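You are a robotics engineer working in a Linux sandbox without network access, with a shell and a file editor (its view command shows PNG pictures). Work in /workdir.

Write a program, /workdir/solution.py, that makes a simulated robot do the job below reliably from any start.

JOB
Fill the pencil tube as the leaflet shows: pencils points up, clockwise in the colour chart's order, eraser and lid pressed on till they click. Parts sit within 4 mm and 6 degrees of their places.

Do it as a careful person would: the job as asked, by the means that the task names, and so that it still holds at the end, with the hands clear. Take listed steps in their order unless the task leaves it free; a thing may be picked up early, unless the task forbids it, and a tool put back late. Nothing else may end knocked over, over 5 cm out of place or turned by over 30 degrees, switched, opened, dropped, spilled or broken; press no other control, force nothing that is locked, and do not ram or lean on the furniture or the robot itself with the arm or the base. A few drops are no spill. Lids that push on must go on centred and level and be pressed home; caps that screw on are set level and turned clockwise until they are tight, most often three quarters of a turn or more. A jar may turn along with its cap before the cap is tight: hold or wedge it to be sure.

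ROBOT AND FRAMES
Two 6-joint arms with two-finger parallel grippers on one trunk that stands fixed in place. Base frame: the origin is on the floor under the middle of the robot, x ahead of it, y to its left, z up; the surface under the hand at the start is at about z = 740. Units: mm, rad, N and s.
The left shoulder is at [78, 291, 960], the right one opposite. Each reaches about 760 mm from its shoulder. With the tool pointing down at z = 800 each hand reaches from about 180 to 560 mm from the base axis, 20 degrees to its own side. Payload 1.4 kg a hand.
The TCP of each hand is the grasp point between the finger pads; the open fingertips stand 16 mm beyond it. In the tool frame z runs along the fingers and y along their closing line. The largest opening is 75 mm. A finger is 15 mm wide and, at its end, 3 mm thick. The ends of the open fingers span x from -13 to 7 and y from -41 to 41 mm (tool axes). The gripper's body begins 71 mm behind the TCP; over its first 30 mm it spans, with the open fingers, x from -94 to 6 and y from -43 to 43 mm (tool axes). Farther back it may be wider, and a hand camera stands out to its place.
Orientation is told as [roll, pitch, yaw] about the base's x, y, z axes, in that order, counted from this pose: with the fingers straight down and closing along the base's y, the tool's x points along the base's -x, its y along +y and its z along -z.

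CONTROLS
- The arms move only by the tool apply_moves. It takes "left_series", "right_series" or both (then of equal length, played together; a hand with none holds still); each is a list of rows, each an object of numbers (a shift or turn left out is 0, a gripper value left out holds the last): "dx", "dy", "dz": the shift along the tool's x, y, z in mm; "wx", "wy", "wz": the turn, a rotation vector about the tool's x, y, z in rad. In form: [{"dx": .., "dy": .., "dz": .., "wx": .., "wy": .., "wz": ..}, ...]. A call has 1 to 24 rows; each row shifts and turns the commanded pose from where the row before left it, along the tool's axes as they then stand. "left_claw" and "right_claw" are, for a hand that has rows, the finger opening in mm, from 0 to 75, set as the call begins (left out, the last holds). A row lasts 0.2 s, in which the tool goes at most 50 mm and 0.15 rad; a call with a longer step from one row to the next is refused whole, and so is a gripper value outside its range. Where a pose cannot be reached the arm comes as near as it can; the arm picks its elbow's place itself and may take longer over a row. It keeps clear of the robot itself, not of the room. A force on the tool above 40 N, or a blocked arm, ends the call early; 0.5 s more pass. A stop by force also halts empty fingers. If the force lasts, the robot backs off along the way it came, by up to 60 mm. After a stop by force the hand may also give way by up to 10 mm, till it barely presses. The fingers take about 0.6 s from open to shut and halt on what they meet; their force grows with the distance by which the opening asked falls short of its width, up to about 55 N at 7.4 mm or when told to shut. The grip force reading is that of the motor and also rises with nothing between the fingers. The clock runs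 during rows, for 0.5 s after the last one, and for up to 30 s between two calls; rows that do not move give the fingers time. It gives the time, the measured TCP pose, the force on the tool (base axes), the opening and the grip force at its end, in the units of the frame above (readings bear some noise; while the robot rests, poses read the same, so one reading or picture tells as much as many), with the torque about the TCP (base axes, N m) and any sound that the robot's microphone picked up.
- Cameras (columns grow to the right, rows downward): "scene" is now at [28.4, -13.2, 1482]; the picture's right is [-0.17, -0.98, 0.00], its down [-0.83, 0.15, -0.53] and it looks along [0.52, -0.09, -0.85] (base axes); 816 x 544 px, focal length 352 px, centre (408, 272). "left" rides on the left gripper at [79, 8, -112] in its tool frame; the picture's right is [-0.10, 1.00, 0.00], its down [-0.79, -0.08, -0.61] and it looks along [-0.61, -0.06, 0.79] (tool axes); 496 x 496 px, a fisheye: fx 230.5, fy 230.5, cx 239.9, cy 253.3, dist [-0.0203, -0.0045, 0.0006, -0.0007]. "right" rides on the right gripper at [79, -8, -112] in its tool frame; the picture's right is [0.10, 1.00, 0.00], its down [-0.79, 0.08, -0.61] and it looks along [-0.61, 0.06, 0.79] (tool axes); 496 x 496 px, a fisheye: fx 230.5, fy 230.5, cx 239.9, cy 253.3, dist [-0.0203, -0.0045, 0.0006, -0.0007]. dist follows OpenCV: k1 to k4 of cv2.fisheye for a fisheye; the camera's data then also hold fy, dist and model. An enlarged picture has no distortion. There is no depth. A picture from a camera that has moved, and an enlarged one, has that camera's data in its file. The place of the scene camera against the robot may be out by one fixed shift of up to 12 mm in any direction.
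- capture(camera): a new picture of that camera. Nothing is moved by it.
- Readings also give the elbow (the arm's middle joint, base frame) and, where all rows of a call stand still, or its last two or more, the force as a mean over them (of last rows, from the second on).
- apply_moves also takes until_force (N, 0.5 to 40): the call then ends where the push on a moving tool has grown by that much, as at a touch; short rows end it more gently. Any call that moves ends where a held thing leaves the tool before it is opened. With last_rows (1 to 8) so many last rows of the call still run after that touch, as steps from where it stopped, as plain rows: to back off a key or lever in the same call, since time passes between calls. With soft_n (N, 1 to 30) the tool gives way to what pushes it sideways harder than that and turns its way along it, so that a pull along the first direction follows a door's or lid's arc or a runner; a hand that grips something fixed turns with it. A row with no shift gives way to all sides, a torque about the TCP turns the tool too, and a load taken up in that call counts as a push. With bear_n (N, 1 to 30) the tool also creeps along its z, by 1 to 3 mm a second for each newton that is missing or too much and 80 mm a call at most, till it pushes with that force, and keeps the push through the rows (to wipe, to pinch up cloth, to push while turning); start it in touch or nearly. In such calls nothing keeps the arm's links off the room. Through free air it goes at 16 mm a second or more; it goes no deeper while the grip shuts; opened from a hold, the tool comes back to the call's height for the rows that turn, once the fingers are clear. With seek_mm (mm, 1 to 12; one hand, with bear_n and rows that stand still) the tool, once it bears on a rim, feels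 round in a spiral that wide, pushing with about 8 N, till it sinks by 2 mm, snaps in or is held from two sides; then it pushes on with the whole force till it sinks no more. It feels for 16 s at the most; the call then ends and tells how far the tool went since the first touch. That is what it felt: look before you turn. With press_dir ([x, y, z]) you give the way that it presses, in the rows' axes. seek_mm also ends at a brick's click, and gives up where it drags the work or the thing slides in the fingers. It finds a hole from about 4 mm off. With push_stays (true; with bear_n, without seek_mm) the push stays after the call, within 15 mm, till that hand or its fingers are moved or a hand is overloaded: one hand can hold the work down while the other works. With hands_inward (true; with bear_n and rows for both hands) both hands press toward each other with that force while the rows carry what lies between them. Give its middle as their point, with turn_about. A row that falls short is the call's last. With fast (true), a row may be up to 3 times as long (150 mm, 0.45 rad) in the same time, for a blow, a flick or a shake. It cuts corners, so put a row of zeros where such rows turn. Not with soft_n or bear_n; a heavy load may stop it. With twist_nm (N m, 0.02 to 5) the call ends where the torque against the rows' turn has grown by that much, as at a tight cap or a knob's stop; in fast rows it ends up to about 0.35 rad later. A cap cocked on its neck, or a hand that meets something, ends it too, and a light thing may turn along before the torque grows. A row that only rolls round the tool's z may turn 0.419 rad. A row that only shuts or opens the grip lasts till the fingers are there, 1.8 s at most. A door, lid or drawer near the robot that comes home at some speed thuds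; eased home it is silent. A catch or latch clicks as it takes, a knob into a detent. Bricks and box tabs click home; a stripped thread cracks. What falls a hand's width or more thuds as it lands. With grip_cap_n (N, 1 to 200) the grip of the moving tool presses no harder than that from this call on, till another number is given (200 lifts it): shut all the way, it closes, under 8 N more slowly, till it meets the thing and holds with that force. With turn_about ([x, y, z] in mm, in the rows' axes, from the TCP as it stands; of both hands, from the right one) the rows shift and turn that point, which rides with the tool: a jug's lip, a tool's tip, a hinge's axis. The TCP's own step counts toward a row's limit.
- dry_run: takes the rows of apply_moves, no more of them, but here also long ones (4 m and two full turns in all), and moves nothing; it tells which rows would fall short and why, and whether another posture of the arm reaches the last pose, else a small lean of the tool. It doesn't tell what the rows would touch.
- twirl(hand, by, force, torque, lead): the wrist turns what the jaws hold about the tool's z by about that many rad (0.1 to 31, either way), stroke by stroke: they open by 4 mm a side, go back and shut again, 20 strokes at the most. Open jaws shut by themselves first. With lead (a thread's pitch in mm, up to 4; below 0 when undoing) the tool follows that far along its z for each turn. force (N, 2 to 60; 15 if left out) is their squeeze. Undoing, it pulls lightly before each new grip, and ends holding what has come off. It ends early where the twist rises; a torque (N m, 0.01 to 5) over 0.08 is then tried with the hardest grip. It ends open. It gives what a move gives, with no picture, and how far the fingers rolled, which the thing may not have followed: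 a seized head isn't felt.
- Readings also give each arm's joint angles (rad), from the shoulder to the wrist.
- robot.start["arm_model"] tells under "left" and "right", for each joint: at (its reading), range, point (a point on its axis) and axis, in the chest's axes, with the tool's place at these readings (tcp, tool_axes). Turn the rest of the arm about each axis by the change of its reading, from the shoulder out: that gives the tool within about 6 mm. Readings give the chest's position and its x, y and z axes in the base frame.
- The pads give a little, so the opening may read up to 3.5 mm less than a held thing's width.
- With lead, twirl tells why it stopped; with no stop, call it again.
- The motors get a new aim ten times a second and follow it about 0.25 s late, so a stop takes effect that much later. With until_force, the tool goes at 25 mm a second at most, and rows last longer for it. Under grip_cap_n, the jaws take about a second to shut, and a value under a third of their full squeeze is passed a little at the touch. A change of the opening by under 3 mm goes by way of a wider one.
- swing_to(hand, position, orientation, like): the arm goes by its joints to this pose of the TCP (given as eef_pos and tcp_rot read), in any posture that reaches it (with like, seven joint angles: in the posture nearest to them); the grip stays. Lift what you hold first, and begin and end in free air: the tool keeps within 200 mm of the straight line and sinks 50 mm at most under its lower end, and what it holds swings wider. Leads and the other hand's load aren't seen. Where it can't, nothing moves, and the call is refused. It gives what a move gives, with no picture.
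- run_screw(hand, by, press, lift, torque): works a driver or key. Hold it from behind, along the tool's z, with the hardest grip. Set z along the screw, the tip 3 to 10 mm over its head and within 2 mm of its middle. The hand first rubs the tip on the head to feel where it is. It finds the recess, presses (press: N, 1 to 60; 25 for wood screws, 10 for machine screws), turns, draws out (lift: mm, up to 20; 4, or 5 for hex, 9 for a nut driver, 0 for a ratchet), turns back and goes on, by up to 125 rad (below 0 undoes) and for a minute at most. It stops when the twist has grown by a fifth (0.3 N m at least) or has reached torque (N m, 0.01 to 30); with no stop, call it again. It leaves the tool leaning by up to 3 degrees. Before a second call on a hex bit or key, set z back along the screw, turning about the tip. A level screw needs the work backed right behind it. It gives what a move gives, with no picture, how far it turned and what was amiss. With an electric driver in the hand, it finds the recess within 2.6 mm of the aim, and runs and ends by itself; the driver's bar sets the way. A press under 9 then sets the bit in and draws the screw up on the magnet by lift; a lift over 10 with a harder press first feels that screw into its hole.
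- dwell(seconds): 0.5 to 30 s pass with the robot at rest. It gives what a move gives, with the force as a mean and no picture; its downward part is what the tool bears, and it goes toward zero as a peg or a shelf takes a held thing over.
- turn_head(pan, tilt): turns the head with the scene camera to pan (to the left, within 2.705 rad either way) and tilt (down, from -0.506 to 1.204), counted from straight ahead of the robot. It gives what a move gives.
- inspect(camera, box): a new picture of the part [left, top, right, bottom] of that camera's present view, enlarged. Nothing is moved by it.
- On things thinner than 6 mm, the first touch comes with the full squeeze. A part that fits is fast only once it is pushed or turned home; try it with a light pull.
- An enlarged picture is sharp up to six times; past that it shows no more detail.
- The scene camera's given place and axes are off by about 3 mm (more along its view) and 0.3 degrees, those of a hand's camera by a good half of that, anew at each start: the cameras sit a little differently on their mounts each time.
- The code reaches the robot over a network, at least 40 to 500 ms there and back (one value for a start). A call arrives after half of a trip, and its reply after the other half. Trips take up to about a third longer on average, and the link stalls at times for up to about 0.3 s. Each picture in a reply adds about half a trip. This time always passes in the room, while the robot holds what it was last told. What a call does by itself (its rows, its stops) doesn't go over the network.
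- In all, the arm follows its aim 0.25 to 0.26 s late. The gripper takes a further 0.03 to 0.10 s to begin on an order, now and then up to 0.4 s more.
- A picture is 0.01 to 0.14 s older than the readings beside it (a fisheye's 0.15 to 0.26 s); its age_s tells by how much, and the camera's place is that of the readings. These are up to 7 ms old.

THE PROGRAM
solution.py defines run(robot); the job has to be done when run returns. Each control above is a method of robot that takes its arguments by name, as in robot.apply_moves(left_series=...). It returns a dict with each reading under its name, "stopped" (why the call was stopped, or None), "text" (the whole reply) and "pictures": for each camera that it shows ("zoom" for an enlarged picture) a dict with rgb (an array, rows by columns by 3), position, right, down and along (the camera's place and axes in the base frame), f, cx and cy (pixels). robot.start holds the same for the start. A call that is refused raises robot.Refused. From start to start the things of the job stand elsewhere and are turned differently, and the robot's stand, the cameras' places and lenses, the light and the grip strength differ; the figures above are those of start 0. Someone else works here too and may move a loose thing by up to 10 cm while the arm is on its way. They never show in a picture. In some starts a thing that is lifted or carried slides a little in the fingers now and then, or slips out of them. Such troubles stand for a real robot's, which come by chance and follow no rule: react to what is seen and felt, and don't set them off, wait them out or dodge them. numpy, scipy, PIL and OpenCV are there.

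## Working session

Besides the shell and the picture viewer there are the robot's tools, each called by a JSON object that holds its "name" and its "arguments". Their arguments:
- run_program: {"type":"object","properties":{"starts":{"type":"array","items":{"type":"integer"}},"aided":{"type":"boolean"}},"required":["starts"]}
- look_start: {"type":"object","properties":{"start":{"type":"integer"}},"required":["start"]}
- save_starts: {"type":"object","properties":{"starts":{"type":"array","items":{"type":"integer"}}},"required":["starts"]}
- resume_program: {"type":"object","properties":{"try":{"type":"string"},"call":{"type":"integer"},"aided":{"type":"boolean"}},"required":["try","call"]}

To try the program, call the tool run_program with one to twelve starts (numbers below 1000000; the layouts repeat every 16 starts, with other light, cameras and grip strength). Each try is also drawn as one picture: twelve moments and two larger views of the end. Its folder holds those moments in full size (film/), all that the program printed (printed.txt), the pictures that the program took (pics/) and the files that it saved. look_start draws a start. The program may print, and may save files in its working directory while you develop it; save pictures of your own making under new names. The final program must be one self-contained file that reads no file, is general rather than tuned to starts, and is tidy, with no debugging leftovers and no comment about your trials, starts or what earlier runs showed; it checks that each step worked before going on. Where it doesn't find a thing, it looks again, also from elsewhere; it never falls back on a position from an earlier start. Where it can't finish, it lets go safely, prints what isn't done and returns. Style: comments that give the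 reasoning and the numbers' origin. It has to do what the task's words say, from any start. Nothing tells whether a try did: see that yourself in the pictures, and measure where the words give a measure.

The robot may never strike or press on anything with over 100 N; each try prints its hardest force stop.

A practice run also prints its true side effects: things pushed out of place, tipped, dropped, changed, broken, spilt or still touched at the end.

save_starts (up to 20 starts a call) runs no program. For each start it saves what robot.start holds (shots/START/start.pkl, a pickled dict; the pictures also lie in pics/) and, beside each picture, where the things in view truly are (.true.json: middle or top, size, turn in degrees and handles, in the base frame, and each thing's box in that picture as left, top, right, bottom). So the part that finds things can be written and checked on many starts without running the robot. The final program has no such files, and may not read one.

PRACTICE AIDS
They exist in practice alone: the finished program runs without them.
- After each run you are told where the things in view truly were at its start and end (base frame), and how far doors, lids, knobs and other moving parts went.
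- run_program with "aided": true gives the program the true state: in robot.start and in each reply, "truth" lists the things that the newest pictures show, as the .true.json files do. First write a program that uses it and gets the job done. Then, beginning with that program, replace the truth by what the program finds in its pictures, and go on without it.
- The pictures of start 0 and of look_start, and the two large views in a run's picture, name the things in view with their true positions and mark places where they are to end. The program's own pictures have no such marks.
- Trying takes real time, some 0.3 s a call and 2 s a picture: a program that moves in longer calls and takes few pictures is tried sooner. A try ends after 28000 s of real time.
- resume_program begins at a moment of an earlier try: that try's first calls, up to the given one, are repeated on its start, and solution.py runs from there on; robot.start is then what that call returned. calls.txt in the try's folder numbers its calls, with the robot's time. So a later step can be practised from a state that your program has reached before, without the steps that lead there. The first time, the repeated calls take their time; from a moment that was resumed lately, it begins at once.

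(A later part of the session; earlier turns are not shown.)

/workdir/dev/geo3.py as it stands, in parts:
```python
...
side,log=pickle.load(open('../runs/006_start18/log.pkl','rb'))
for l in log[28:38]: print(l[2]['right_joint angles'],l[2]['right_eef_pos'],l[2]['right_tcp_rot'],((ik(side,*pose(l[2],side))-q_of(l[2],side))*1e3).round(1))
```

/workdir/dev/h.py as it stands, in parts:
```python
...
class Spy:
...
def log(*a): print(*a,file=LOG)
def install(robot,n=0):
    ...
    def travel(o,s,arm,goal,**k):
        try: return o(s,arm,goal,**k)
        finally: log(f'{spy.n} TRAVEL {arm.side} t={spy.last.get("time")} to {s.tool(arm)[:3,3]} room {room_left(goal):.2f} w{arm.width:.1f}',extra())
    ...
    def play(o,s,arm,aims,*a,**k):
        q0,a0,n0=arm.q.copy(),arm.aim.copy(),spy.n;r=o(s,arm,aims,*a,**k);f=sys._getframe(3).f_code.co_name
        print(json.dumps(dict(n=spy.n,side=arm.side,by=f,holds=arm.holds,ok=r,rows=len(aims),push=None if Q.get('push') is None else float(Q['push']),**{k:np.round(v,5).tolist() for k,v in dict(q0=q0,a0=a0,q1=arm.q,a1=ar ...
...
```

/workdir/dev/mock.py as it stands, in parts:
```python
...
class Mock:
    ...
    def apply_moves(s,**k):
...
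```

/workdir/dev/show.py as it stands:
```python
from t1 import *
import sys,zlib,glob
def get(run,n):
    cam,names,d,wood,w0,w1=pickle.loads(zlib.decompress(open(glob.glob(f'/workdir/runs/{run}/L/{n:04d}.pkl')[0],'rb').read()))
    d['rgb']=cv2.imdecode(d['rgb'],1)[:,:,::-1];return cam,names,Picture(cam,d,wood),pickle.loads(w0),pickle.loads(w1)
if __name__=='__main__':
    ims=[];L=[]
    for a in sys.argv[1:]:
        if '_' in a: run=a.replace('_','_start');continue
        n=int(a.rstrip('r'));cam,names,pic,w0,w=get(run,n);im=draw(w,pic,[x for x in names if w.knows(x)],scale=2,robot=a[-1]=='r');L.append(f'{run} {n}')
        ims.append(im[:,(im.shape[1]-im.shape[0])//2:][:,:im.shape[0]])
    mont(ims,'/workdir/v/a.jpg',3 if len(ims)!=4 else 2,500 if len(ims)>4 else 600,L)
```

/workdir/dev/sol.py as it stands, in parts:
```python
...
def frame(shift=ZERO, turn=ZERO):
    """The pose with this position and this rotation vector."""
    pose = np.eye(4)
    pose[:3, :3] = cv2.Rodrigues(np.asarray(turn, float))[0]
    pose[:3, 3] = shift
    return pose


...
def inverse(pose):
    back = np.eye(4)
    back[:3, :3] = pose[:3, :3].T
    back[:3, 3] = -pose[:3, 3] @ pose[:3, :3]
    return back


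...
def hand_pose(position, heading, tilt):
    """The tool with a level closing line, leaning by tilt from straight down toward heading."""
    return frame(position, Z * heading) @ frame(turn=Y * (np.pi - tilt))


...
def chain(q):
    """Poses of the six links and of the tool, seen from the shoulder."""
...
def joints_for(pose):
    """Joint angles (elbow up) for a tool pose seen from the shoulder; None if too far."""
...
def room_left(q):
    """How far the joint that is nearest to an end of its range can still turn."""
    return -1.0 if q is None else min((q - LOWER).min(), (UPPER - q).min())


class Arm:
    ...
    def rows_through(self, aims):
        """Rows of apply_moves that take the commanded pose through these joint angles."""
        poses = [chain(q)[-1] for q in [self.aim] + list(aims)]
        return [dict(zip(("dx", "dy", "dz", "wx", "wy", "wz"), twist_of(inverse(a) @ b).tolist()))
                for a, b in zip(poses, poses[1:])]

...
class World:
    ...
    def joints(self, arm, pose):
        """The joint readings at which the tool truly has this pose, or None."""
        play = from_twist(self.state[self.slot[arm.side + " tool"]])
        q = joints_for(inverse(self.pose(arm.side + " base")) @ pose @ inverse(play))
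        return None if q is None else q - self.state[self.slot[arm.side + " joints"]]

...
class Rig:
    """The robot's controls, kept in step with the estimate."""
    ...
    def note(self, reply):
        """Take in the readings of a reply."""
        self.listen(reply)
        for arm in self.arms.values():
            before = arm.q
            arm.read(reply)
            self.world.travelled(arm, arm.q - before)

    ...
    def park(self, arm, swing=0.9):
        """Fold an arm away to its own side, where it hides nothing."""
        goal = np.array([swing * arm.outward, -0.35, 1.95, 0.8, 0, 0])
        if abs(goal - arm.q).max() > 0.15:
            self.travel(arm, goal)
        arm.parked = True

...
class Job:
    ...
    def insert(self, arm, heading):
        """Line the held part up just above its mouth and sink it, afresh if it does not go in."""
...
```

{"name": "run_program", "arguments": {"starts": [25,29,17,11,14,15], "aided": true}}

```text
start 25: the program ran to its end; ended at 1168 s after 861 calls; force stops 0; side effects: none; picture: runs/020_start25/film.png
truly, at the start (base frame, mm): round stone holder middle [631.0, 131.0, 755.0], turned 139.0 degrees; short card tube middle [392.0, 103.0, 784.0], turned 44.0 degrees; ten-hole insert middle [704.0, -21.0, 802.0], turned 179.0 degrees; red drawing pencil middle [437.0, 297.0, 761.0], turned -45.0 degrees; orange drawing pencil middle [505.0, 229.0, 761.0], turned -45.0 degrees; yellow drawing pencil middle [387.0, 348.0, 761.0], turned -45.0 degrees; green drawing pencil middle [471.0, 263.0, 761.0], turned -45.0 degrees; teal drawing pencil middle [539.0, 195.0, 761.0], turned -45.0 degrees; blue drawing pencil middle [420.0, 314.0, 761.0], turned -45.0 degrees; purple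 drawing pencil middle [488.0, 246.0, 761.0], turned -45.0 degrees; pink drawing pencil middle [403.0, 331.0, 761.0], turned -45.0 degrees; brown drawing pencil middle [522.0, 212.0, 761.0], turned -45.0 degrees; black drawing pencil middle [454.0, 280.0, 761.0], turned -45.0 degrees; round cap eraser middle [632.0, -125.0, 752.0], turned -163.0 degrees; tall clear lid middle [566.0, -28.0, 801.0], turned -57.0 degrees; pencil tray middle [463.0, 272.0, 750.0], turned -45.0 degrees
truly, at the end (base frame, mm): round stone holder middle [631.0, 131.0, 755.0], turned 139.0 degrees; short card tube middle [631.0, 131.0, 794.0], turned 36.0 degrees; ten-hole insert middle [631.0, 131.0, 810.0], turned 170.0 degrees; red drawing pencil middle [618.0, 144.0, 844.0], turned -66.0 degrees; orange drawing pencil middle [628.0, 149.0, 844.0], turned -43.0 degrees; yellow drawing pencil middle [639.0, 147.0, 844.0], turned -79.0 degrees; green drawing pencil middle [648.0, 139.0, 844.0], turned -70.0 degrees; teal drawing pencil middle [649.0, 128.0, 844.0], turned -41.0 degrees; blue drawing pencil middle [401.0, 50.0, 743.0], turned -63.0 degrees; purple drawing pencil middle [488.0, 246.0, 761.0], turned -45.0 degrees; pink drawing pencil middle [404.0, 331.0, 761.0], turned -45.0 degrees; brown drawing pencil middle [522.0, 212.0, 761.0], turned -45.0 degrees; black drawing pencil middle [454.0, 280.0, 761.0], turned -45.0 degrees; round cap eraser middle [631.0, 131.0, 870.0], turned -179.0 degrees; tall clear lid middle [566.0, -28.0, 801.0], turned -57.0 degrees
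650 blue: the right arm found no free way
688 blue: the right hand was held up
711 blue: the right hand was held up
747 blue: the right hand was held up
771 blue: the right hand was held up
795 blue: the right hand was held up
829 blue: the right hand was held up
853 blue: the right hand was held up
861 Not fitted: blue, purple, pink, brown, black, lid

start 29: the program ran to its end; ended at 1195 s after 929 calls; force stops 0; side effects: none; picture: runs/020_start29/film.png
truly, at the start (base frame, mm): round stone holder middle [627.0, -152.0, 755.0], turned 5.0 degrees; short card tube middle [519.0, -206.0, 784.0], turned -5.0 degrees; ten-hole insert middle [345.0, -509.0, 796.0], turned -69.0 degrees; red drawing pencil middle [520.0, 101.0, 761.0], turned -90.0 degrees; orange drawing pencil middle [520.0, 5.0, 761.0], turned -90.0 degrees; yellow drawing pencil middle [520.0, 173.0, 761.0], turned -90.0 degrees; green drawing pencil middle [520.0, 53.0, 761.0], turned -90.0 degrees; teal drawing pencil middle [520.0, -43.0, 761.0], turned -90.0 degrees; blue drawing pencil middle [520.0, 125.0, 761.0], turned -90.0 degrees; purple drawing pencil middle [520.0, 29.0, 761.0], turned -90.0 degrees; pink drawing pencil middle [520.0, 149.0, 761.0], turned -90.0 degrees; brown drawing pencil middle [520.0, -19.0, 761.0], turned -90.0 degrees; black drawing pencil middle [520.0, 77.0, 761.0], turned -90.0 degrees; round cap eraser middle [510.0, -147.0, 752.0], turned -128.0 degrees; tall clear lid middle [532.0, -371.0, 807.0], turned -32.0 degrees; tube tray middle [516.0, -340.0, 747.0], turned -90.0 degrees
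truly, at the end (base frame, mm): round stone holder middle [627.0, -152.0, 755.0], turned 5.0 degrees; short card tube middle [628.0, -152.0, 794.0], turned 6.0 degrees; ten-hole insert middle [628.0, -152.0, 810.0], turned 3.0 degrees; red drawing pencil middle [610.0, -154.0, 844.0], turned -145.0 degrees; orange drawing pencil middle [613.0, -143.0, 844.0], turned -110.0 degrees; yellow drawing pencil middle [621.0, -136.0, 844.0], turned -108.0 degrees; green drawing pencil middle [632.0, -135.0, 844.0], turned -105.0 degrees; teal drawing pencil middle [641.0, -141.0, 844.0], turned 165.0 degrees; blue drawing pencil middle [646.0, -151.0, 844.0], turned -134.0 degrees; purple drawing pencil middle [642.0, -162.0, 844.0], turned -108.0 degrees; pink drawing pencil middle [634.0, -169.0, 844.0], turned -111.0 degrees; brown drawing pencil middle [623.0, -170.0, 844.0], turned -151.0 degrees; black drawing pencil middle [614.0, -163.0, 844.0], turned -131.0 degrees; round cap eraser middle [628.0, -152.0, 870.0], turned -135.0 degrees; tall clear lid middle [628.0, -152.0, 879.0], turned 23.0 degrees; teal t-shirt middle [524.0, -720.0, 775.0]
929 The pencil tube is filled and closed.

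start 17: the program ran to its end; ended at 1134 s after 888 calls; force stops 0; side effects: none; picture: runs/020_start17/film.png
truly, at the start (base frame, mm): round stone holder middle [533.0, -146.0, 755.0], turned -92.0 degrees; short card tube middle [654.0, -231.0, 784.0], turned -140.0 degrees; ten-hole insert middle [370.0, -213.0, 796.0], turned 157.0 degrees; red drawing pencil middle [520.0, 101.0, 761.0], turned -90.0 degrees; orange drawing pencil middle [520.0, 5.0, 761.0], turned -90.0 degrees; yellow drawing pencil middle [520.0, 173.0, 761.0], turned -90.0 degrees; green drawing pencil middle [520.0, 53.0, 761.0], turned -90.0 degrees; teal drawing pencil middle [520.0, -43.0, 761.0], turned -90.0 degrees; blue drawing pencil middle [520.0, 125.0, 761.0], turned -90.0 degrees; purple drawing pencil middle [520.0, 29.0, 761.0], turned -90.0 degrees; pink drawing pencil middle [520.0, 149.0, 761.0], turned -90.0 degrees; brown drawing pencil middle [520.0, -19.0, 761.0], turned -90.0 degrees; black drawing pencil middle [520.0, 77.0, 761.0], turned -90.0 degrees; round cap eraser middle [615.0, -499.0, 752.0], turned -48.0 degrees; tall clear lid middle [660.0, -364.0, 801.0], turned -88.0 degrees; tube tray middle [515.0, -340.0, 747.0], turned -90.0 degrees
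truly, at the end (base frame, mm): round stone holder middle [533.0, -146.0, 755.0], turned -92.0 degrees; short card tube middle [533.0, -146.0, 794.0], turned -92.0 degrees; ten-hole insert middle [533.0, -146.0, 810.0], turned -165.0 degrees; red drawing pencil middle [516.0, -150.0, 844.0], turned -82.0 degrees; orange drawing pencil middle [517.0, -140.0, 844.0], turned -100.0 degrees; yellow drawing pencil middle [523.0, -131.0, 844.0], turned -112.0 degrees; green drawing pencil middle [534.0, -127.0, 844.0], turned -122.0 degrees; teal drawing pencil middle [544.0, -132.0, 844.0], turned -123.0 degrees; blue drawing pencil middle [550.0, -141.0, 844.0], turned -96.0 degrees; purple drawing pencil middle [550.0, -152.0, 844.0], turned -73.0 degrees; pink drawing pencil middle [543.0, -161.0, 844.0], turned -98.0 degrees; brown drawing pencil middle [532.0, -164.0, 844.0], turned -117.0 degrees; black drawing pencil middle [521.0, -160.0, 844.0], turned -108.0 degrees; round cap eraser middle [533.0, -146.0, 870.0], turned 35.0 degrees; tall clear lid middle [533.0, -146.0, 879.0], turned -24.0 degrees; teal t-shirt middle [524.0, -720.0, 775.0]
888 The pencil tube is filled and closed.

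start 11: the program ran to its end; ended at 1482 s after 926 calls; force stops 0; side effects: none; picture: runs/020_start11/film.png
truly, at the start (base frame, mm): round stone holder middle [516.0, -101.0, 755.0], turned 92.0 degrees; short card tube middle [534.0, -219.0, 790.0], turned 43.0 degrees; ten-hole insert middle [370.0, -318.0, 796.0], turned 13.0 degrees; red drawing pencil middle [537.0, 154.0, 761.0], turned -82.0 degrees; orange drawing pencil middle [551.0, 59.0, 761.0], turned -82.0 degrees; yellow drawing pencil middle [527.0, 226.0, 761.0], turned -82.0 degrees; green drawing pencil middle [544.0, 107.0, 761.0], turned -82.0 degrees; teal drawing pencil middle [558.0, 12.0, 761.0], turned -82.0 degrees; blue drawing pencil middle [534.0, 178.0, 761.0], turned -82.0 degrees; purple drawing pencil middle [548.0, 83.0, 761.0], turned -82.0 degrees; pink drawing pencil middle [530.0, 202.0, 761.0], turned -82.0 degrees; brown drawing pencil middle [555.0, 36.0, 761.0], turned -82.0 degrees; black drawing pencil middle [541.0, 131.0, 761.0], turned -82.0 degrees; round cap eraser middle [603.0, -162.0, 752.0], turned -163.0 degrees; tall clear lid middle [640.0, -312.0, 801.0], turned -114.0 degrees; tube tray middle [515.0, -290.0, 747.0], turned -90.0 degrees
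truly, at the end (base frame, mm): round stone holder middle [516.0, -101.0, 755.0], turned 92.0 degrees; short card tube middle [517.0, -101.0, 794.0], turned 107.0 degrees; ten-hole insert middle [517.0, -101.0, 810.0], turned 73.0 degrees; red drawing pencil middle [499.0, -101.0, 844.0], turned -91.0 degrees; orange drawing pencil middle [502.0, -91.0, 844.0], turned -136.0 degrees; yellow drawing pencil middle [511.0, -84.0, 844.0], turned -59.0 degrees; green drawing pencil middle [522.0, -84.0, 844.0], turned -95.0 degrees; teal drawing pencil middle [531.0, -90.0, 844.0], turned -91.0 degrees; blue drawing pencil middle [535.0, -101.0, 844.0], turned -92.0 degrees; purple drawing pencil middle [531.0, -112.0, 844.0], turned -125.0 degrees; pink drawing pencil middle [523.0, -118.0, 844.0], turned -111.0 degrees; brown drawing pencil middle [512.0, -119.0, 844.0], turned -126.0 degrees; black drawing pencil middle [503.0, -112.0, 844.0], turned -128.0 degrees; round cap eraser middle [517.0, -101.0, 870.0], turned -158.0 degrees; tall clear lid middle [517.0, -101.0, 879.0], turned -63.0 degrees; teal t-shirt middle [524.0, -670.0, 775.0]
29 tube: the right camera does not show the tube where it was
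926 The pencil tube is filled and closed.

start 14: the program ran to its end; ended at 1624 s after 1266 calls; force stops 0; side effects: none; picture: runs/020_start14/film.png
truly, at the start (base frame, mm): round stone holder middle [557.0, -150.0, 755.0], turned -83.0 degrees; short card tube middle [320.0, -299.0, 784.0], turned 123.0 degrees; ten-hole insert middle [600.0, -533.0, 796.0], turned 19.0 degrees; red drawing pencil middle [520.0, 101.0, 761.0], turned -90.0 degrees; orange drawing pencil middle [520.0, 5.0, 761.0], turned -90.0 degrees; yellow drawing pencil middle [520.0, 173.0, 761.0], turned -90.0 degrees; green drawing pencil middle [520.0, 53.0, 761.0], turned -90.0 degrees; teal drawing pencil middle [520.0, -43.0, 761.0], turned -90.0 degrees; blue drawing pencil middle [520.0, 125.0, 761.0], turned -90.0 degrees; purple drawing pencil middle [520.0, 29.0, 761.0], turned -90.0 degrees; pink drawing pencil middle [520.0, 149.0, 761.0], turned -90.0 degrees; brown drawing pencil middle [520.0, -19.0, 761.0], turned -90.0 degrees; black drawing pencil middle [520.0, 77.0, 761.0], turned -90.0 degrees; round cap eraser middle [400.0, -125.0, 752.0], turned -104.0 degrees; tall clear lid middle [456.0, -390.0, 807.0], turned -99.0 degrees; pencil tray middle [520.0, 65.0, 750.0], turned -90.0 degrees
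truly, at the end (base frame, mm): round stone holder middle [557.0, -150.0, 755.0], turned -83.0 degrees; short card tube middle [557.0, -150.0, 794.0], turned 173.0 degrees; ten-hole insert middle [557.0, -150.0, 810.0], turned 68.0 degrees; red drawing pencil middle [543.0, -138.0, 844.0], turned -141.0 degrees; orange drawing pencil middle [552.0, -131.0, 844.0], turned -160.0 degrees; yellow drawing pencil middle [564.0, -132.0, 844.0], turned -136.0 degrees; green drawing pencil middle [572.0, -141.0, 844.0], turned -168.0 degrees; teal drawing pencil middle [575.0, -151.0, 844.0], turned -40.0 degrees; blue drawing pencil middle [571.0, -161.0, 844.0], turned -141.0 degrees; purple drawing pencil middle [561.0, -167.0, 844.0], turned 143.0 degrees; pink drawing pencil middle [516.0, 146.0, 761.0], turned -89.0 degrees; brown drawing pencil middle [518.0, -22.0, 761.0], turned -89.0 degrees; black drawing pencil middle [517.0, 74.0, 761.0], turned -89.0 degrees; round cap eraser middle [557.0, -150.0, 870.0], turned -128.0 degrees; tall clear lid middle [456.0, -390.0, 807.0], turned -99.0 degrees; teal t-shirt middle [524.0, -720.0, 775.0]
132 eraser: the right hand was held up
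508 teal: the left arm found no free way
542 teal: the left hand was held up
575 teal: the left hand was held up
623 teal: the fingers shut to 0 mm on the teal
906 purple: the right hand was held up
961 purple: the right hand was held up
977 purple: the right hand was held up
992 purple: the right hand was held up
1081 pink: the left hand was held up
1106 pink: the left hand was held up
1136 pink: the left hand was held up
1161 pink: the left hand was held up
1186 pink: the left hand was held up
1210 pink: the left hand was held up
1235 pink: the left hand was held up
1258 pink: the left hand was held up
1266 Not fitted: pink, brown, black, lid

start 15: the program ran to its end; ended at 274 s after 154 calls; force stops 0; side effects: none; picture: runs/020_start15/film.png
truly, at the start (base frame, mm): round stone holder middle [505.0, -148.0, 755.0], turned -90.0 degrees; short card tube middle [315.0, -288.0, 784.0], turned -63.0 degrees; ten-hole insert middle [507.0, -340.0, 802.0], turned -171.0 degrees; red drawing pencil middle [544.0, 100.0, 761.0], turned -95.0 degrees; orange drawing pencil middle [536.0, 4.0, 761.0], turned -95.0 degrees; yellow drawing pencil middle [551.0, 172.0, 761.0], turned -95.0 degrees; green drawing pencil middle [540.0, 52.0, 761.0], turned -95.0 degrees; teal drawing pencil middle [531.0, -43.0, 761.0], turned -95.0 degrees; blue drawing pencil middle [546.0, 124.0, 761.0], turned -95.0 degrees; purple drawing pencil middle [538.0, 28.0, 761.0], turned -95.0 degrees; pink drawing pencil middle [548.0, 148.0, 761.0], turned -95.0 degrees; brown drawing pencil middle [533.0, -20.0, 761.0], turned -95.0 degrees; black drawing pencil middle [542.0, 76.0, 761.0], turned -95.0 degrees; round cap eraser middle [411.0, -411.0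, 752.0], turned -47.0 degrees; tall clear lid middle [645.0, -267.0, 801.0], turned 102.0 degrees; tube tray middle [515.0, -340.0, 747.0], turned -90.0 degrees
truly, at the end (base frame, mm): round stone holder middle [505.0, -148.0, 755.0], turned -90.0 degrees; short card tube middle [315.0, -288.0, 784.0], turned -63.0 degrees; ten-hole insert middle [507.0, -340.0, 802.0], turned -171.0 degrees; red drawing pencil middle [544.0, 100.0, 761.0], turned -95.0 degrees; orange drawing pencil middle [536.0, 4.0, 761.0], turned -95.0 degrees; yellow drawing pencil middle [551.0, 172.0, 761.0], turned -95.0 degrees; green drawing pencil middle [540.0, 52.0, 761.0], turned -95.0 degrees; teal drawing pencil middle [531.0, -43.0, 761.0], turned -95.0 degrees; blue drawing pencil middle [546.0, 124.0, 761.0], turned -95.0 degrees; purple drawing pencil middle [538.0, 28.0, 761.0], turned -95.0 degrees; pink drawing pencil middle [548.0, 148.0, 761.0], turned -95.0 degrees; brown drawing pencil middle [533.0, -20.0, 761.0], turned -95.0 degrees; black drawing pencil middle [542.0, 76.0, 761.0], turned -95.0 degrees; round cap eraser middle [411.0, -411.0, 752.0], turned -47.0 degrees; tall clear lid middle [645.0, -267.0, 801.0], turned 102.0 degrees; teal t-shirt middle [524.0, -720.0, 775.0]
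32 tube: the right hand was stopped
48 tube: the right hand was stopped
64 tube: the right hand was stopped
82 tube: the right hand was stopped
98 tube: the right hand was stopped
115 tube: the right hand was stopped
131 tube: the right hand was stopped
147 tube: the right hand was stopped
154 Not fitted: tube, insert, eraser, red, orange, yellow, green, teal, blue, purple, pink, brown, black, lid
```

```bash
cd /workdir/runs; seg(){ awk -v a=$2 -v b=$3 '$1+0>=a && $1+0<=b' $1/log.txt | cut -c1-${4:-150}; }; seg 020_start15 24 33 330; echo; seg 020_start25 646 652 330; seg 020_start25 668 688; tail -qn1 020_start*/log.txt | cut -c1-200
```

```text
24 LOOK scene f2137 tube:q0.90/160 d0.2  T[ 8  6 -2]
24 == take tube 75
25 TRAVEL right t=65.7 to [ 278.3 -293.6  907.7] room 0.58 w75.1 
26 LOOK right f394 tube:q0.74/156 d14.4  T[ 8  6 -1]
27  sr 6.0 10.0 1.7 -27.3 > 1.0 -0.2 3.4 r -1 -8 -1 
28  sr 6.0 10.9 1.4 -23.9 > 0.6 0.1 0.3 r -5 -8 -2 
29 LOOK right f709 tube:q0.79/156 d2.5  T[ 8  6 -2]
30  sr 2.5 7.0 1.6 -35.2 > -1.1 -0.2 -0.6 r -5 1 -6 
31 LOOK right f632 tube:q0.71/162 d0.3  T[ 8  6 -2]
32  sr 1.8 3.6 0.1 -24.5 > -0.5 0.2 -5.4 r -3 5 -15  [right hand out of reach, approached as far as the arm can: row 2 (row 2: the arm would meet the robot's body; short by 7.0 mm and 0.017 rad)]
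32 PRINT tube: the right hand was stopped
32 == recover

646  sr 2.2 0.8 -2.2 -0.2 > 0.8 -2.4 -0.5 r -7 11 -5 
647  sr 2.2 0.8 -2.4 -0.5 > 0.9 -0.6 -0.4 r -2 11 5 
648 CLAW right (0, 20) w6.3 grip 44.1 F[ 0.4 -1.5  0.5] 
649  sr 8.0 0.0 0.0 35.0 > 3.7 5.2 5.4 r 11 -8 -8 
649 == hand_over
650 HEARD thud apply_moves
650 STOPPED stopped in row 11 (right hand): the held thing left the tool; the commanded pose is now the measured one
650 TRAVEL right t=902.9 to [417.1  47.3 905.1] room 0.85 w0.3  STOP stopped in row 11 (right hand): the held thing left the tool; the commanded pose is now the measured one [stopped in row 11 (right hand): the held thing left the tool; the commanded pose is now the measured one]
650 PRINT blue: the right arm found no free way
650 == recover
651 CLAW right (0, 20) w0.3 grip 36.7 F[0.3 0.  2.4] 
668 LOOK right f734 blue:q0.91/78 d3.4  T[5 7 0]
669  sr 6.0 32.0 11.7 -26.8 > 10.2 3.0 11.7 r 21 -48 42 
670  sr 6.0 10.2 3.0 11.7 > 8.3 1.1 3.8 r 5 -34 40 
671  sr 6.0 8.3 1.1 3.8 > 8.9 1.8 4.2 r 7 -35 39 
672  sr 6.0 8.9 1.8 4.2 > 8.8 1.8 4.1 r 7 -35 39 
673  sr 6.0 8.8 1.8 4.1 > 8.9 1.6 3.9 r 9 -35 38 
674  sr 6.0 8.9 1.6 3.9 > 9.8 2.4 4.4 r 9 -36 40 
675 LOOK right f858 blue:q0.87/80 d2.3  T[4 7 1]
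676  sr 2.5 22.8 7.5 -30.1 > 12.4 5.0 7.9 r 3 -35 41 
677  sr 2.5 12.4 5.0 7.9 > 4.6 -4.5 0.2 r -18 -16 41 
678  sr 2.5 4.6 -4.5 0.2 > 5.2 -3.2 0.7 r -13 -19 40 
679  sr 2.5 5.2 -3.2 0.7 > 5.3 -3.1 0.8 r -13 -20 40 
680  sr 2.5 5.3 -3.1 0.8 > 5.3 -3.0 0.7 r -13 -20 40 
681  sr 2.5 5.3 -3.0 0.7 > 5.4 -3.0 0.7 r -13 -20 40 
682 LOOK right f868 blue:q0.87/80 d0.9  T[4 7 1]
683  sr 1.8 13.3 1.0 -21.9 > 14.8 4.5 1.8 r 11 -36 36 
684  sr 1.8 14.8 4.5 1.8 > 14.6 4.3 2.1 r 21 -44 36 
685  sr 1.8 14.6 4.3 2.1 > 14.9 4.3 2.3 r 21 -44 36 
686  sr 1.8 14.9 4.3 2.3 > 14.8 4.4 2.4 r 21 -44 36 
687  sr 1.8 14.8 4.4 2.4 > 14.9 4.6 2.5 r 23 -43 37 
688  sr 1.8 14.9 4.6 2.5 > 15.0 4.6 2.6 r 22 -46 35 
688 PRINT blue: the right hand was held up
688 == recover
wall 2431.6255321502686 {'apply_moves': array([1651.,  663.]), 'inspect': array([586.2, 263. ])} cpu 147.965202524
wall 2572.296292066574 {'apply_moves': array([1802.7,  986. ]), 'inspect': array([547.8, 280. ])} cpu 161.403590954
wall 482.4941871166229 {'apply_moves': array([195.9,  93. ]), 'inspect': array([176.2,  61. ])} cpu 69.747938944
wall 2061.3866317272186 {'apply_moves': array([1397.8,  635. ]), 'inspect': array([485.4, 253. ])} cpu 134.592344947
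wall 1929.3024952411652 {'apply_moves': array([1277.3,  636. ]), 'inspect': array([414.3, 221. ]), 'capture': array([8., 4.])} cpu 175.803405643
wall 2164.2518532276154 {'apply_moves': array([1454.9,  672. ]), 'inspect': array([511.2, 256. ]), 'capture': array([1.8, 1. ])} cpu 148.94833639
```

```bash
cd /workdir/runs; seg(){ awk -v a=$2 -v b=$3 '$1+0>=a && $1+0<=b' $1/log.txt | cut -c1-${4:-150}; }; grep -E "STOP|HEARD|reach" 020_start14/log.txt | cut -c1-260; seg 020_start14 112 132;  seg 020_start14 503 526 | grep -v ' s[lr] '
```

```text
208 HEARD snap apply_moves
508 HEARD thud apply_moves
508 STOPPED stopped in row 8 (left hand): the held thing left the tool; the commanded pose is now the measured one
508 TRAVEL left t=675.6 to [486.5 -58.3 924. ] room 1.03 w0.0  STOP stopped in row 8 (left hand): the held thing left the tool; the commanded pose is now the measured one [stopped in row 8 (left hand): the held thing left the tool; the commanded pose is now th
112  sr 0.6 -0.9 -0.5 -5.4 > -0.2 -0.3 -0.9 r 4 -5 41 F -3 0 2 push 0 z 9.9 
113  sr 0.6 -0.2 -0.3 -3.2 > -0.5 -0.6 -3.4 r 2 -3 40 F -0 1 1 push 0 z 10.2 
114  sr 0.6 -0.5 -0.6 -2.0 > -0.1 -1.0 5.4 r 6 -9 31 F -4 -0 3 push 2 z 2.8 
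114 == release
116 CLAW right (32,) w32.4 grip 0.1 F[ 0.2 -0.3  1.5] 
117  sr 8.0 -5.9 -6.7 23.1 > -5.2 -4.6 -7.7 r -8 34 -8 
118  sr 8.0 -11.1 -11.3 15.4 > -0.7 -1.3 -0.1 r -3 10 1 
119 LOOK right f588 insert:q0.81/106 d1.6 tube:q0.77/127 d1.5 | [ 0.4 -0.2  3.5] lean [1 2] sd [0.5 0.5 0.5] T[-8  2 -1]
120 TRAVEL right t=177.4 to [ 254.3 -539.  1055. ] room 0.74 w32.4 
121 LOOK scene f1832 insert:q0.87/107 d0.2 tube:q0.83/134 d0.3 | [ 0.2 -0.3  3.8] lean [0 2] sd [0.4 0.5 0.3] T[-8  2 -1]
121 == fit eraser
122 LOOK scene f1832 eraser:q0.88/34 d1.7  T[-8  1  0]
122 == take eraser 40
123 TRAVEL right t=185.2 to [ 380.7 -137.1  819.3] room 0.68 w40.1 
124 LOOK right f1730 eraser:q0.96/34 d0.9  T[-8  1  0]
125  sr 2.5 14.9 5.7 -38.7 > 1.9 1.4 0.9 r -4 7 4 
126 LOOK right f1850 eraser:q0.71/34 d2.2  T[-8  1  0]
127  sr 1.8 10.3 4.8 -21.0 > 8.2 3.7 0.4 r 9 -19 -2 
128  sr 1.8 8.2 3.7 0.4 > 7.6 3.8 0.7 r 16 -23 10 
129  sr 1.8 7.6 3.8 0.7 > 7.6 3.6 0.8 r 16 -23 10 
130  sr 1.8 7.6 3.6 0.8 > 7.7 3.6 0.9 r 15 -24 11 
131  sr 1.8 7.7 3.6 0.9 > 7.8 3.3 1.3 r 15 -24 11 
132  sr 1.8 7.8 3.3 1.3 > 7.9 3.3 1.4 r 17 -24 11 
132 PRINT eraser: the right hand was held up
132 == recover
505 LOOK left f972 teal:q0.59/78 d1.0  T[-7  2  0]
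506 CLAW left (0, 20) w6.3 grip 19.8 F[-2.1  2.9  0.9] 
507 == hand_over
508 HEARD thud apply_moves
508 STOPPED stopped in row 8 (left hand): the held thing left the tool; the commanded pose is now the measured one
508 TRAVEL left t=675.6 to [486.5 -58.3 924. ] room 1.03 w0.0  STOP stopped in row 8 (left hand): the held thing left the tool; the commanded pose is 
508 PRINT teal: the left arm found no free way
508 == recover
509 CLAW left (0, 20) w0.0 grip 44.8 F[-4.3  5.8 -1.7] 
511 CLAW left (12.0,) w11.9 grip 0.1 F[-5.9  4.5 -0.8] 
518 TRAVEL left t=692.0 to [ 224.9  522.7 1046. ] room 0.74 w11.9 
519 LOOK scene f1825 holder:q0.84/93 d0.1  T[-7  2  0]
519 == fit teal
526 CONFIRM teal True g0.96 [ 438.9 -107.3  749.9]
526 == take teal 19
```

```bash
cd /workdir/dev; export OMP_NUM_THREADS=1; cat > jv.py <<'E'
import sys,json,numpy as np
np.set_printoptions(precision=0,suppress=True,linewidth=200)
run,a,b=sys.argv[1].replace('_','_start'),int(sys.argv[2]),int(sys.argv[3])
f=lambda v:' '.join(f'{x:4.0f}' for x in v)
for l in open(f'/workdir/runs/{run}/joints.jsonl'):
    d=json.loads(l)
    if a<=d['n']<=b:
        q0,a0,q1,a1=(np.array(d[k])*1e3 for k in('q0','a0','q1','a1'))
        print(d['n'],d['side'][0],'dq',f(q1-q0),'| da',f(a1-a0),'| lead',f(a1-q1),'| F',f(d['F']))
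E
python jv.py 020_14 125 134; echo; python jv.py 020_14 896 906; seg(){ awk -v a=$2 -v b=$3 '$1+0>=a && $1+0<=b' ../runs/$1/log.txt | cut -c1-${4:-150}; }; seg 020_start14 133 152;  seg 020_start14 893 906; python show.py 020_14 126r 526 901r 020_25 666
```

```text
125 r dq   -1  170    2 -187    5  -17 | da    3  172   -4 -184   14  -12 | lead   -3   19    3  -21   12  -14 | F    1   -0    2
127 r dq    0   91  -33  -26   -2   -3 | da    1  106  -58  -46   -7   -4 | lead   -2   34  -23  -37    7  -14 | F   -9   -4    8
128 r dq    3    3   -9   13   11   10 | da    1   10  -11  -12    9   27 | lead   -5   40  -24  -62    5    3 | F  -12   -5   12
129 r dq    1    1   -0   -0    0    0 | da    2    6    6  -20   -3   -3 | lead   -4   46  -18  -82    1   -0 | F  -10   -6   14
130 r dq   -0    0    0   -0    0    2 | da    1    7    3   -1    9   11 | lead   -3   53  -15  -82   10    9 | F   -9   -6   15
131 r dq    1    1    0   -2    1    1 | da    1    3    2   -1    2    3 | lead   -3   55  -14  -82   11   11 | F   -9   -6   16
132 r dq    1    0   -1    1    2    0 | da    1    1    1   -1    5    6 | lead   -3   55  -12  -83   14   17 | F  -10   -6   16
133 r dq   -3   -4    1    1   -2   -2 | da    1  -32    1   62   -9  -11 | lead    1   27  -12  -22    7    8 | F   -6   -3   10
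134 r dq    1    0   -2    1    2   -1 | da    0    0    0    0    0    0 | lead    0   27  -11  -24    5    9 | F   -5   -4    6

896 r dq    0   -1    2   -1    0    0 | da    0    0   -2   18   -0   -4 | lead   -6  -18   47  -23    1   22 | F    2    0    1
897 r dq    1   -0    3   -1    2    1 | da    0   -0    1    4   -0   -0 | lead   -7  -18   45  -18   -1   21 | F    4   -1    2
898 r dq   -0    1    6    3   -1   -1 | da    0   -0    1    2    1    1 | lead   -6  -18   39  -19    1   23 | F    4    0    2
901 r dq    1   -0    8  -19    2    0 | da    0    0   20  -45   -0   -0 | lead   -6  -18   52  -44   -0   23 | F    4    1    2
902 r dq   -1    1   -1    1   -2   -1 | da    0   -0   -5   20    0    1 | lead   -5  -18   47  -25    3   25 | F    2   -0    2
903 r dq    0   -0    1   -0    0    0 | da   -0    0   -1    5   -1   -2 | lead   -6  -18   45  -20    2   23 | F    5   -0    0
904 r dq    0   -1   11  -10    2    1 | da   -0   -0    6  -26   -0    0 | lead   -6  -17   41  -36   -0   22 | F    4    1    2
905 r dq    1    0   -1    1   -1   -1 | da    0   -0    3   13    0    2 | lead   -6  -18   45  -23    1   25 | F    4    0    1
906 r dq   -0   -0    4   -1   15    5 | da    0   -0   -1    5   22    5 | lead   -6  -18   40  -18    9   25 | F    4   -0    1
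134 CLAW right (52.1,) w52.0 grip 0.1 F[-5.4 -4.1  5.7] 
135  sr 8.0 -7.2 -3.3 23.4 > -5.4 -3.3 -6.8 r -15 14 11 
136  sr 8.0 -12.6 -6.6 16.6 > -2.7 -1.2 -1.2 r -7 -0 -1 
137 TRAVEL right t=203.4 to [ 255.7 -539.8 1054.9] room 0.74 w52.1 
138 LOOK scene f1825 holder:q0.86/95 d0.1  T[-9  3  0]
138 == fit eraser
139 LOOK scene f1832 eraser:q0.88/34 d0.5  T[-8  1  0]
139 == take eraser 40
140 TRAVEL right t=211.8 to [ 389.7 -136.2  813.3] room 0.68 w39.8 
141 LOOK right f1796 eraser:q0.94/34 d0.2  T[-8  1  0]
142  sr 2.5 5.7 3.9 -32.7 > 1.6 1.3 10.2 r 4 -16 -30 
143  sr 2.5 1.6 1.3 10.2 > 1.5 1.1 3.2 r 0 -13 -30 
144  sr 2.5 1.5 1.1 3.2 > 0.4 0.9 0.5 r -1 -8 -27 
145 LOOK right f1850 eraser:q0.87/34 d1.4  T[-8  1  0]
146  sr 1.8 8.3 4.8 -21.5 > 1.2 0.8 0.1 r 1 -11 -37 
147 LOOK right f1850 eraser:q0.61/36 d0.6  T[-8  1  0]
148 CLAW right (0, 40) w15.9 grip 34.3 F[-3.4 -2.2  2.7] 
149  sr 8.0 0.0 0.0 35.0 > -4.4 -3.4 -1.5 r -3 10 -3 
149 == approach 0.5822270177828723
150 TRAVEL right t=225.6 to [ 565.1 -152.9  903.9] room 0.99 w15.9 
151 LOOK right f1355 eraser:q1.00/17 d3.0 | [  2.4  -3.  133.3] lean [ 4 -3] sd [1.9 2.8 1.7] T[-9  5 -1]
152 LOOK right f673 eraser:q1.00/17 d0.2 insert:q0.85/100 d2.4 tube:q0.77/102 d0.6 | [  3.7  -1.8 133.7] lean [ 1 -6] sd [0.8 0.6 0.4] T[-8  4 -1]
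893  sr 1.5 -2.5 0.6 -8.8 > -3.5 0.4 -6.2 r 5 7 -5 
894  sr 1.5 -3.5 0.4 -6.2 > -5.1 0.1 -6.1 r 6 12 -4 
895  sr 1.5 -5.1 0.1 -6.1 > -5.7 -0.5 -6.3 r 5 13 -6 
896  sr 1.5 -5.7 -0.5 -6.3 > -5.5 -0.5 -6.1 r 5 13 -6 
897  sr 1.5 -5.5 -0.5 -6.1 > -4.6 -0.4 -5.0 r 5 11 -4 
898  sr 1.5 -4.6 -0.4 -5.0 > -1.5 0.1 -1.8 r 7 2 -6 
898 == insert 0.7068469301658564
899 LOOK right f468 purple:q0.99/23 d0.3 insert:q0.71/51 d0.3 tube:q0.87/101 d0.2 | [-15.5 -12.6  88.6] lean [4 2] sd [0.7 1.3 1.4] T[-5  3 -1]
900 LOOK scene f1825 purple:q0.97/35 d0.4 insert:q0.73/35 d0.0 tube:q0.93/118 d0.0 | [-15.6 -12.3  88.8] lean [5 1] sd [0.4 0.4 0.5] T[-5  3 -1]
901  sr 0.6 -1.5 0.3 -6.5 > -5.1 -0.1 -6.5 r 5 14 -5 
902  sr 0.6 -5.1 -0.1 -6.5 > -4.8 -0.2 -6.4 r 4 13 -7 
903  sr 0.6 -4.8 -0.2 -6.4 > -4.7 -0.2 -6.4 r 4 13 -7 
904  sr 0.6 -4.7 -0.2 -6.4 > -4.4 -0.0 -4.1 r 4 13 -5 
905  sr 0.6 -4.4 -0.0 -4.1 > -4.3 -0.6 -4.2 r 4 13 -7 
906  sr 0.6 -4.3 -0.6 -4.2 > -4.1 2.6 -2.3 r 10 10 8 
906 PRINT purple: the right hand was held up
906 == recoverTraceback (most recent call last):
  File "/workdir/dev/show.py", line 10, in <module>
    n=int(a.rstrip('r'));cam,names,pic,w0,w=get(run,n);im=draw(w,pic,[x for x in names if w.knows(x)],scale=2,robot=a[-1]=='r');L.append(f'{run} {n}')
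                                            ~~~^^^^^^^
  File "/workdir/dev/show.py", line 4, in get
    cam,names,d,wood,w0,w1=pickle.loads(zlib.decompress(open(glob.glob(f'/workdir/runs/{run}/L/{n:04d}.pkl')[0],'rb').read()))
                                                             ~~~~~~~~~~~~~~~~~~~~~~~~~~~~~~~~~~~~~~~~~~~~~~~^^^
IndexError: list index out of range
```

```bash
cd /workdir/dev; export OMP_NUM_THREADS=1; python show.py 020_14 126r 147r 526 020_25 666; cp /workdir/solution.py /workdir/dev/wrapper.py; cat > /workdir/solution.py <<'E'
import sys
sys.path.insert(0,'/workdir/dev')
import h
from h import *
from scipy.spatial.transform import Rotation as Ro
def run(robot):
    spy=install(robot);rig=Rig(spy)
    for a in rig.arms.values(): rig.park(a)
    arm=rig.arms['right']
    def wig(tag):
        a0=arm.aim.copy();L=[]
        for s in(1,-1,1):
            rig.play(arm,[arm.aim+(a0+s*0.05-arm.aim)*k/3 for k in(1,2,3)],2);L.append(arm.aim-arm.q)
        log(tag,'mid',(L[1]+L[2])/2*1e3,'half',(L[2]-L[1])/2*1e3)
    def swing(q):
        T=arm.shoulder@chain(q)[-1]@frame(turn=-Y*np.pi)
        r=spy.swing_to(hand='right',position=T[:3,3].tolist(),orientation=Ro.from_matrix(T[:3,:3]).as_euler('xyz').tolist(),like=spy.last['right_joint angles']);rig.note(r);arm.aim=q.copy()
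        log('swing t',r['time'],'lead',(arm.aim-arm.q)*1e3,r['text'][:200].replace('\n',' | '))
    wig('base')
    for d in(dict(dx=8,wy=.04),dict(dz=-10,wx=-.04,wz=.03)):
        rig.note(spy.apply_moves(right_series=[d,{}]));wig('corrupt');log(spy.last['time'])
        swing(arm.q.copy());wig('after swing')
    swing(arm.q+0.06);wig('after longer swing')
    rig.travel(arm,np.array([0.2,0.2,1.7,0.7,0,0]));swing(arm.aim);wig('front')
    for y in(-480,-400,-300,-200,-100,0):
        for z in(755,830,900,1000):
            for tilt,hd in((0.6,0),(0.45,0.5)):
                A=hand_pose([470,y,z],hd,tilt);q=joints_for(inverse(arm.shoulder)@A)
                if room_left(q)<0: continue
                rows=arm.rows_through([(q+arm.aim)/2+[0,-.2,0,0,0,0],q])
                v=A[:3,:3].T@(-X*15);rows+=[dict(dx=v[0],dy=v[1],dz=v[2])]*22
                r=spy.dry_run(right_series=rows);log('DRY',y,z,tilt,hd,r['text'][:330].replace('\n',' | '))
E
```

```text
(no output)
```

{"name": "run_program", "arguments": {"starts": [0], "aided": true}}

```text
start 0: the program ran to its end; ended at 72 s after 78 calls; force stops 0; side effects: none; picture: runs/021_start0/film.png
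truly, at the start (base frame, mm): round stone holder middle [500.0, -155.0, 755.0], turned -93.0 degrees; short card tube middle [336.0, -186.0, 784.0], turned -6.0 degrees; ten-hole insert middle [665.0, -321.0, 796.0], turned 175.0 degrees; red drawing pencil middle [519.0, 103.0, 761.0], turned -89.0 degrees; orange drawing pencil middle [521.0, 7.0, 761.0], turned -89.0 degrees; yellow drawing pencil middle [519.0, 175.0, 761.0], turned -89.0 degrees; green drawing pencil middle [520.0, 55.0, 761.0], turned -89.0 degrees; teal drawing pencil middle [521.0, -41.0, 761.0], turned -89.0 degrees; blue drawing pencil middle [519.0, 127.0, 761.0], turned -89.0 degrees; purple drawing pencil middle [520.0, 31.0, 761.0], turned -89.0 degrees; pink drawing pencil middle [519.0, 151.0, 761.0], turned -89.0 degrees; brown drawing pencil middle [521.0, -17.0, 761.0], turned -89.0 degrees; black drawing pencil middle [520.0, 79.0, 761.0], turned -89.0 degrees; round cap eraser middle [642.0, -141.0, 752.0], turned 79.0 degrees; tall clear lid middle [569.0, -530.0, 801.0], turned -104.0 degrees; pencil tray middle [520.0, 67.0, 750.0], turned -89.0 degrees
truly, at the end (base frame, mm): round stone holder middle [500.0, -155.0, 755.0], turned -93.0 degrees; short card tube middle [336.0, -186.0, 784.0], turned -6.0 degrees; ten-hole insert middle [665.0, -321.0, 796.0], turned 175.0 degrees; red drawing pencil middle [519.0, 103.0, 761.0], turned -89.0 degrees; orange drawing pencil middle [521.0, 7.0, 761.0], turned -89.0 degrees; yellow drawing pencil middle [519.0, 175.0, 761.0], turned -89.0 degrees; green drawing pencil middle [520.0, 55.0, 761.0], turned -89.0 degrees; teal drawing pencil middle [521.0, -41.0, 761.0], turned -89.0 degrees; blue drawing pencil middle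 [519.0, 127.0, 761.0], turned -89.0 degrees; purple drawing pencil middle [520.0, 31.0, 761.0], turned -89.0 degrees; pink drawing pencil middle [519.0, 151.0, 761.0], turned -89.0 degrees; brown drawing pencil middle [521.0, -17.0, 761.0], turned -89.0 degrees; black drawing pencil middle [520.0, 79.0, 761.0], turned -89.0 degrees; round cap eraser middle [642.0, -141.0, 752.0], turned 79.0 degrees; tall clear lid middle [569.0, -530.0, 801.0], turned -104.0 degrees; tube tray middle [515.0, -340.0, 747.0], turned -90.0 degrees
```

View /workdir/v/a.jpg

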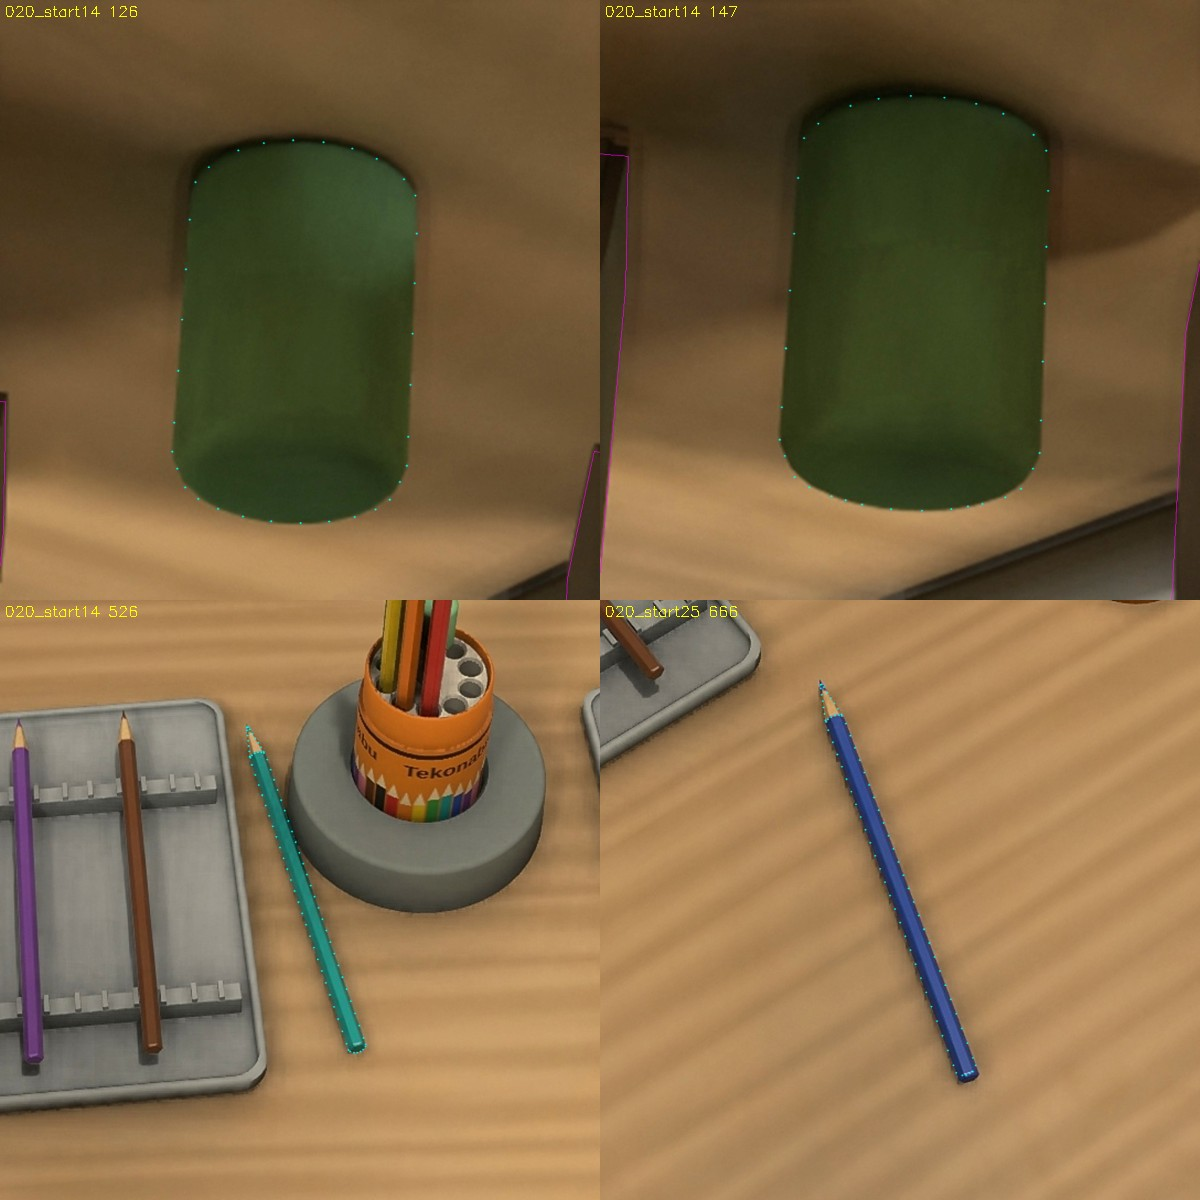

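```bash
cd /workdir/runs/021_start0; grep -v -E "DRY|TRAVEL" log.txt | cut -c1-250; grep DRY log.txt | head -3 | cut -c1-400
```

```text
base mid [ 1.9 -4.1 -1.1  0.4  0.2  4. ] half [12.  11.  12.8 12.7 16.2 13.7]
corrupt mid [ -5.3  -1.7  -2.1 -36.9  -2.3  -6.8] half [ 6.1 13.  12.1 13.9 12.2  6.3]
19.8
swing t 20.8 lead [ 0.9 -3.1  1.1 -0.8  1.7  0.7] time: 20.8 | left_eef_pos: [246.6, 539.6, 1055.6] | left_tcp_rot: [0.017, -0.747, 0.901] | left_force: [2.2, 1.6, 2.6] | left_ft_torque: [-0.06, 0.05, 0.08] | left_width: 75.1 | left_gripper_force: 0.
after swing mid [-3.9  0.4 -2.4 -2.1 -1.3 -4.5] half [ 7.4  9.7 11.1 20.3 10.4  6.7]
corrupt mid [ 26.4  25.   20.6 -36.3  48.7  -4. ] half [ 5.6 20.4 11.1  9.8 10.6 16.5]
33.2
swing t 34.2 lead [ 1.2 -0.5  1.2 -0.4  2.   0.2] time: 34.2 | left_eef_pos: [246.4, 539.6, 1054.8] | left_tcp_rot: [0.018, -0.745, 0.902] | left_force: [1.6, 2.1, 2.4] | left_ft_torque: [-0.05, 0.06, 0.04] | left_width: 75.1 | left_gripper_force: 0.
after swing mid [-0.2  2.1 -1.9 -3.   2.3  1.3] half [ 6.2 13.7 12.9 13.2  9.3  7.9]
swing t 40.8 lead [11.4 13.1 11.  18.8 23.  18.7] time: 40.8 | left_eef_pos: [246.3, 539.6, 1054.6] | left_tcp_rot: [0.018, -0.745, 0.902] | left_force: [1.5, 1.1, 2.0] | left_ft_torque: [-0.08, 0.04, 0.03] | left_width: 75.1 | left_gripper_force: 0.
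after longer swing mid [-4.8  2.6 -5.2  1.6 -1.3 -2.7] half [ 7.1 16.5  9.7 10.3 13.1  7.1]
swing t 51.4 lead [  4.8  16.  -19.8 -10.7  -9.6  -8.3] time: 51.4 | left_eef_pos: [245.9, 539.4, 1054.3] | left_tcp_rot: [0.018, -0.745, 0.901] | left_force: [1.7, 0.8, 1.2] | left_ft_torque: [-0.08, 0.09, 0.04] | left_width: 75.1 | left_gripper_for
front mid [-4.5  1.1  5.1 -8.4 -3.3 -4.7] half [ 6.7 15.  11.7 14.  10.   7.1]
DRY -480 755 0.6 0 right hand would fall short: row 20, 21, 22, 23, 24 (row 20: the arm would meet the robot's body; short by 6.0 mm and 0.0 rad; no clear posture reaches the last pose from here; it does with the tool turned by [0.314, 0.367, 0.209] rad about the base axes)
DRY -480 755 0.45 0.5 right hand would fall short: row 20, 21, 22, 23, 24 (row 20: the arm would meet the robot's body; short by 10.0 mm and 0.0 rad; no clear posture reaches the last pose from here; it does with the tool turned by [0.419, 0.227, 0.227] rad about the base axes)
DRY -480 830 0.6 0 right hand would fall short: row 21, 22, 23, 24 (row 21: the arm would meet the robot's body; short by 6.0 mm and 0.0 rad; no clear posture reaches the last pose from here; it does with the tool turned by [0.157, 0.192, 0.105] rad about the base axes)
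```

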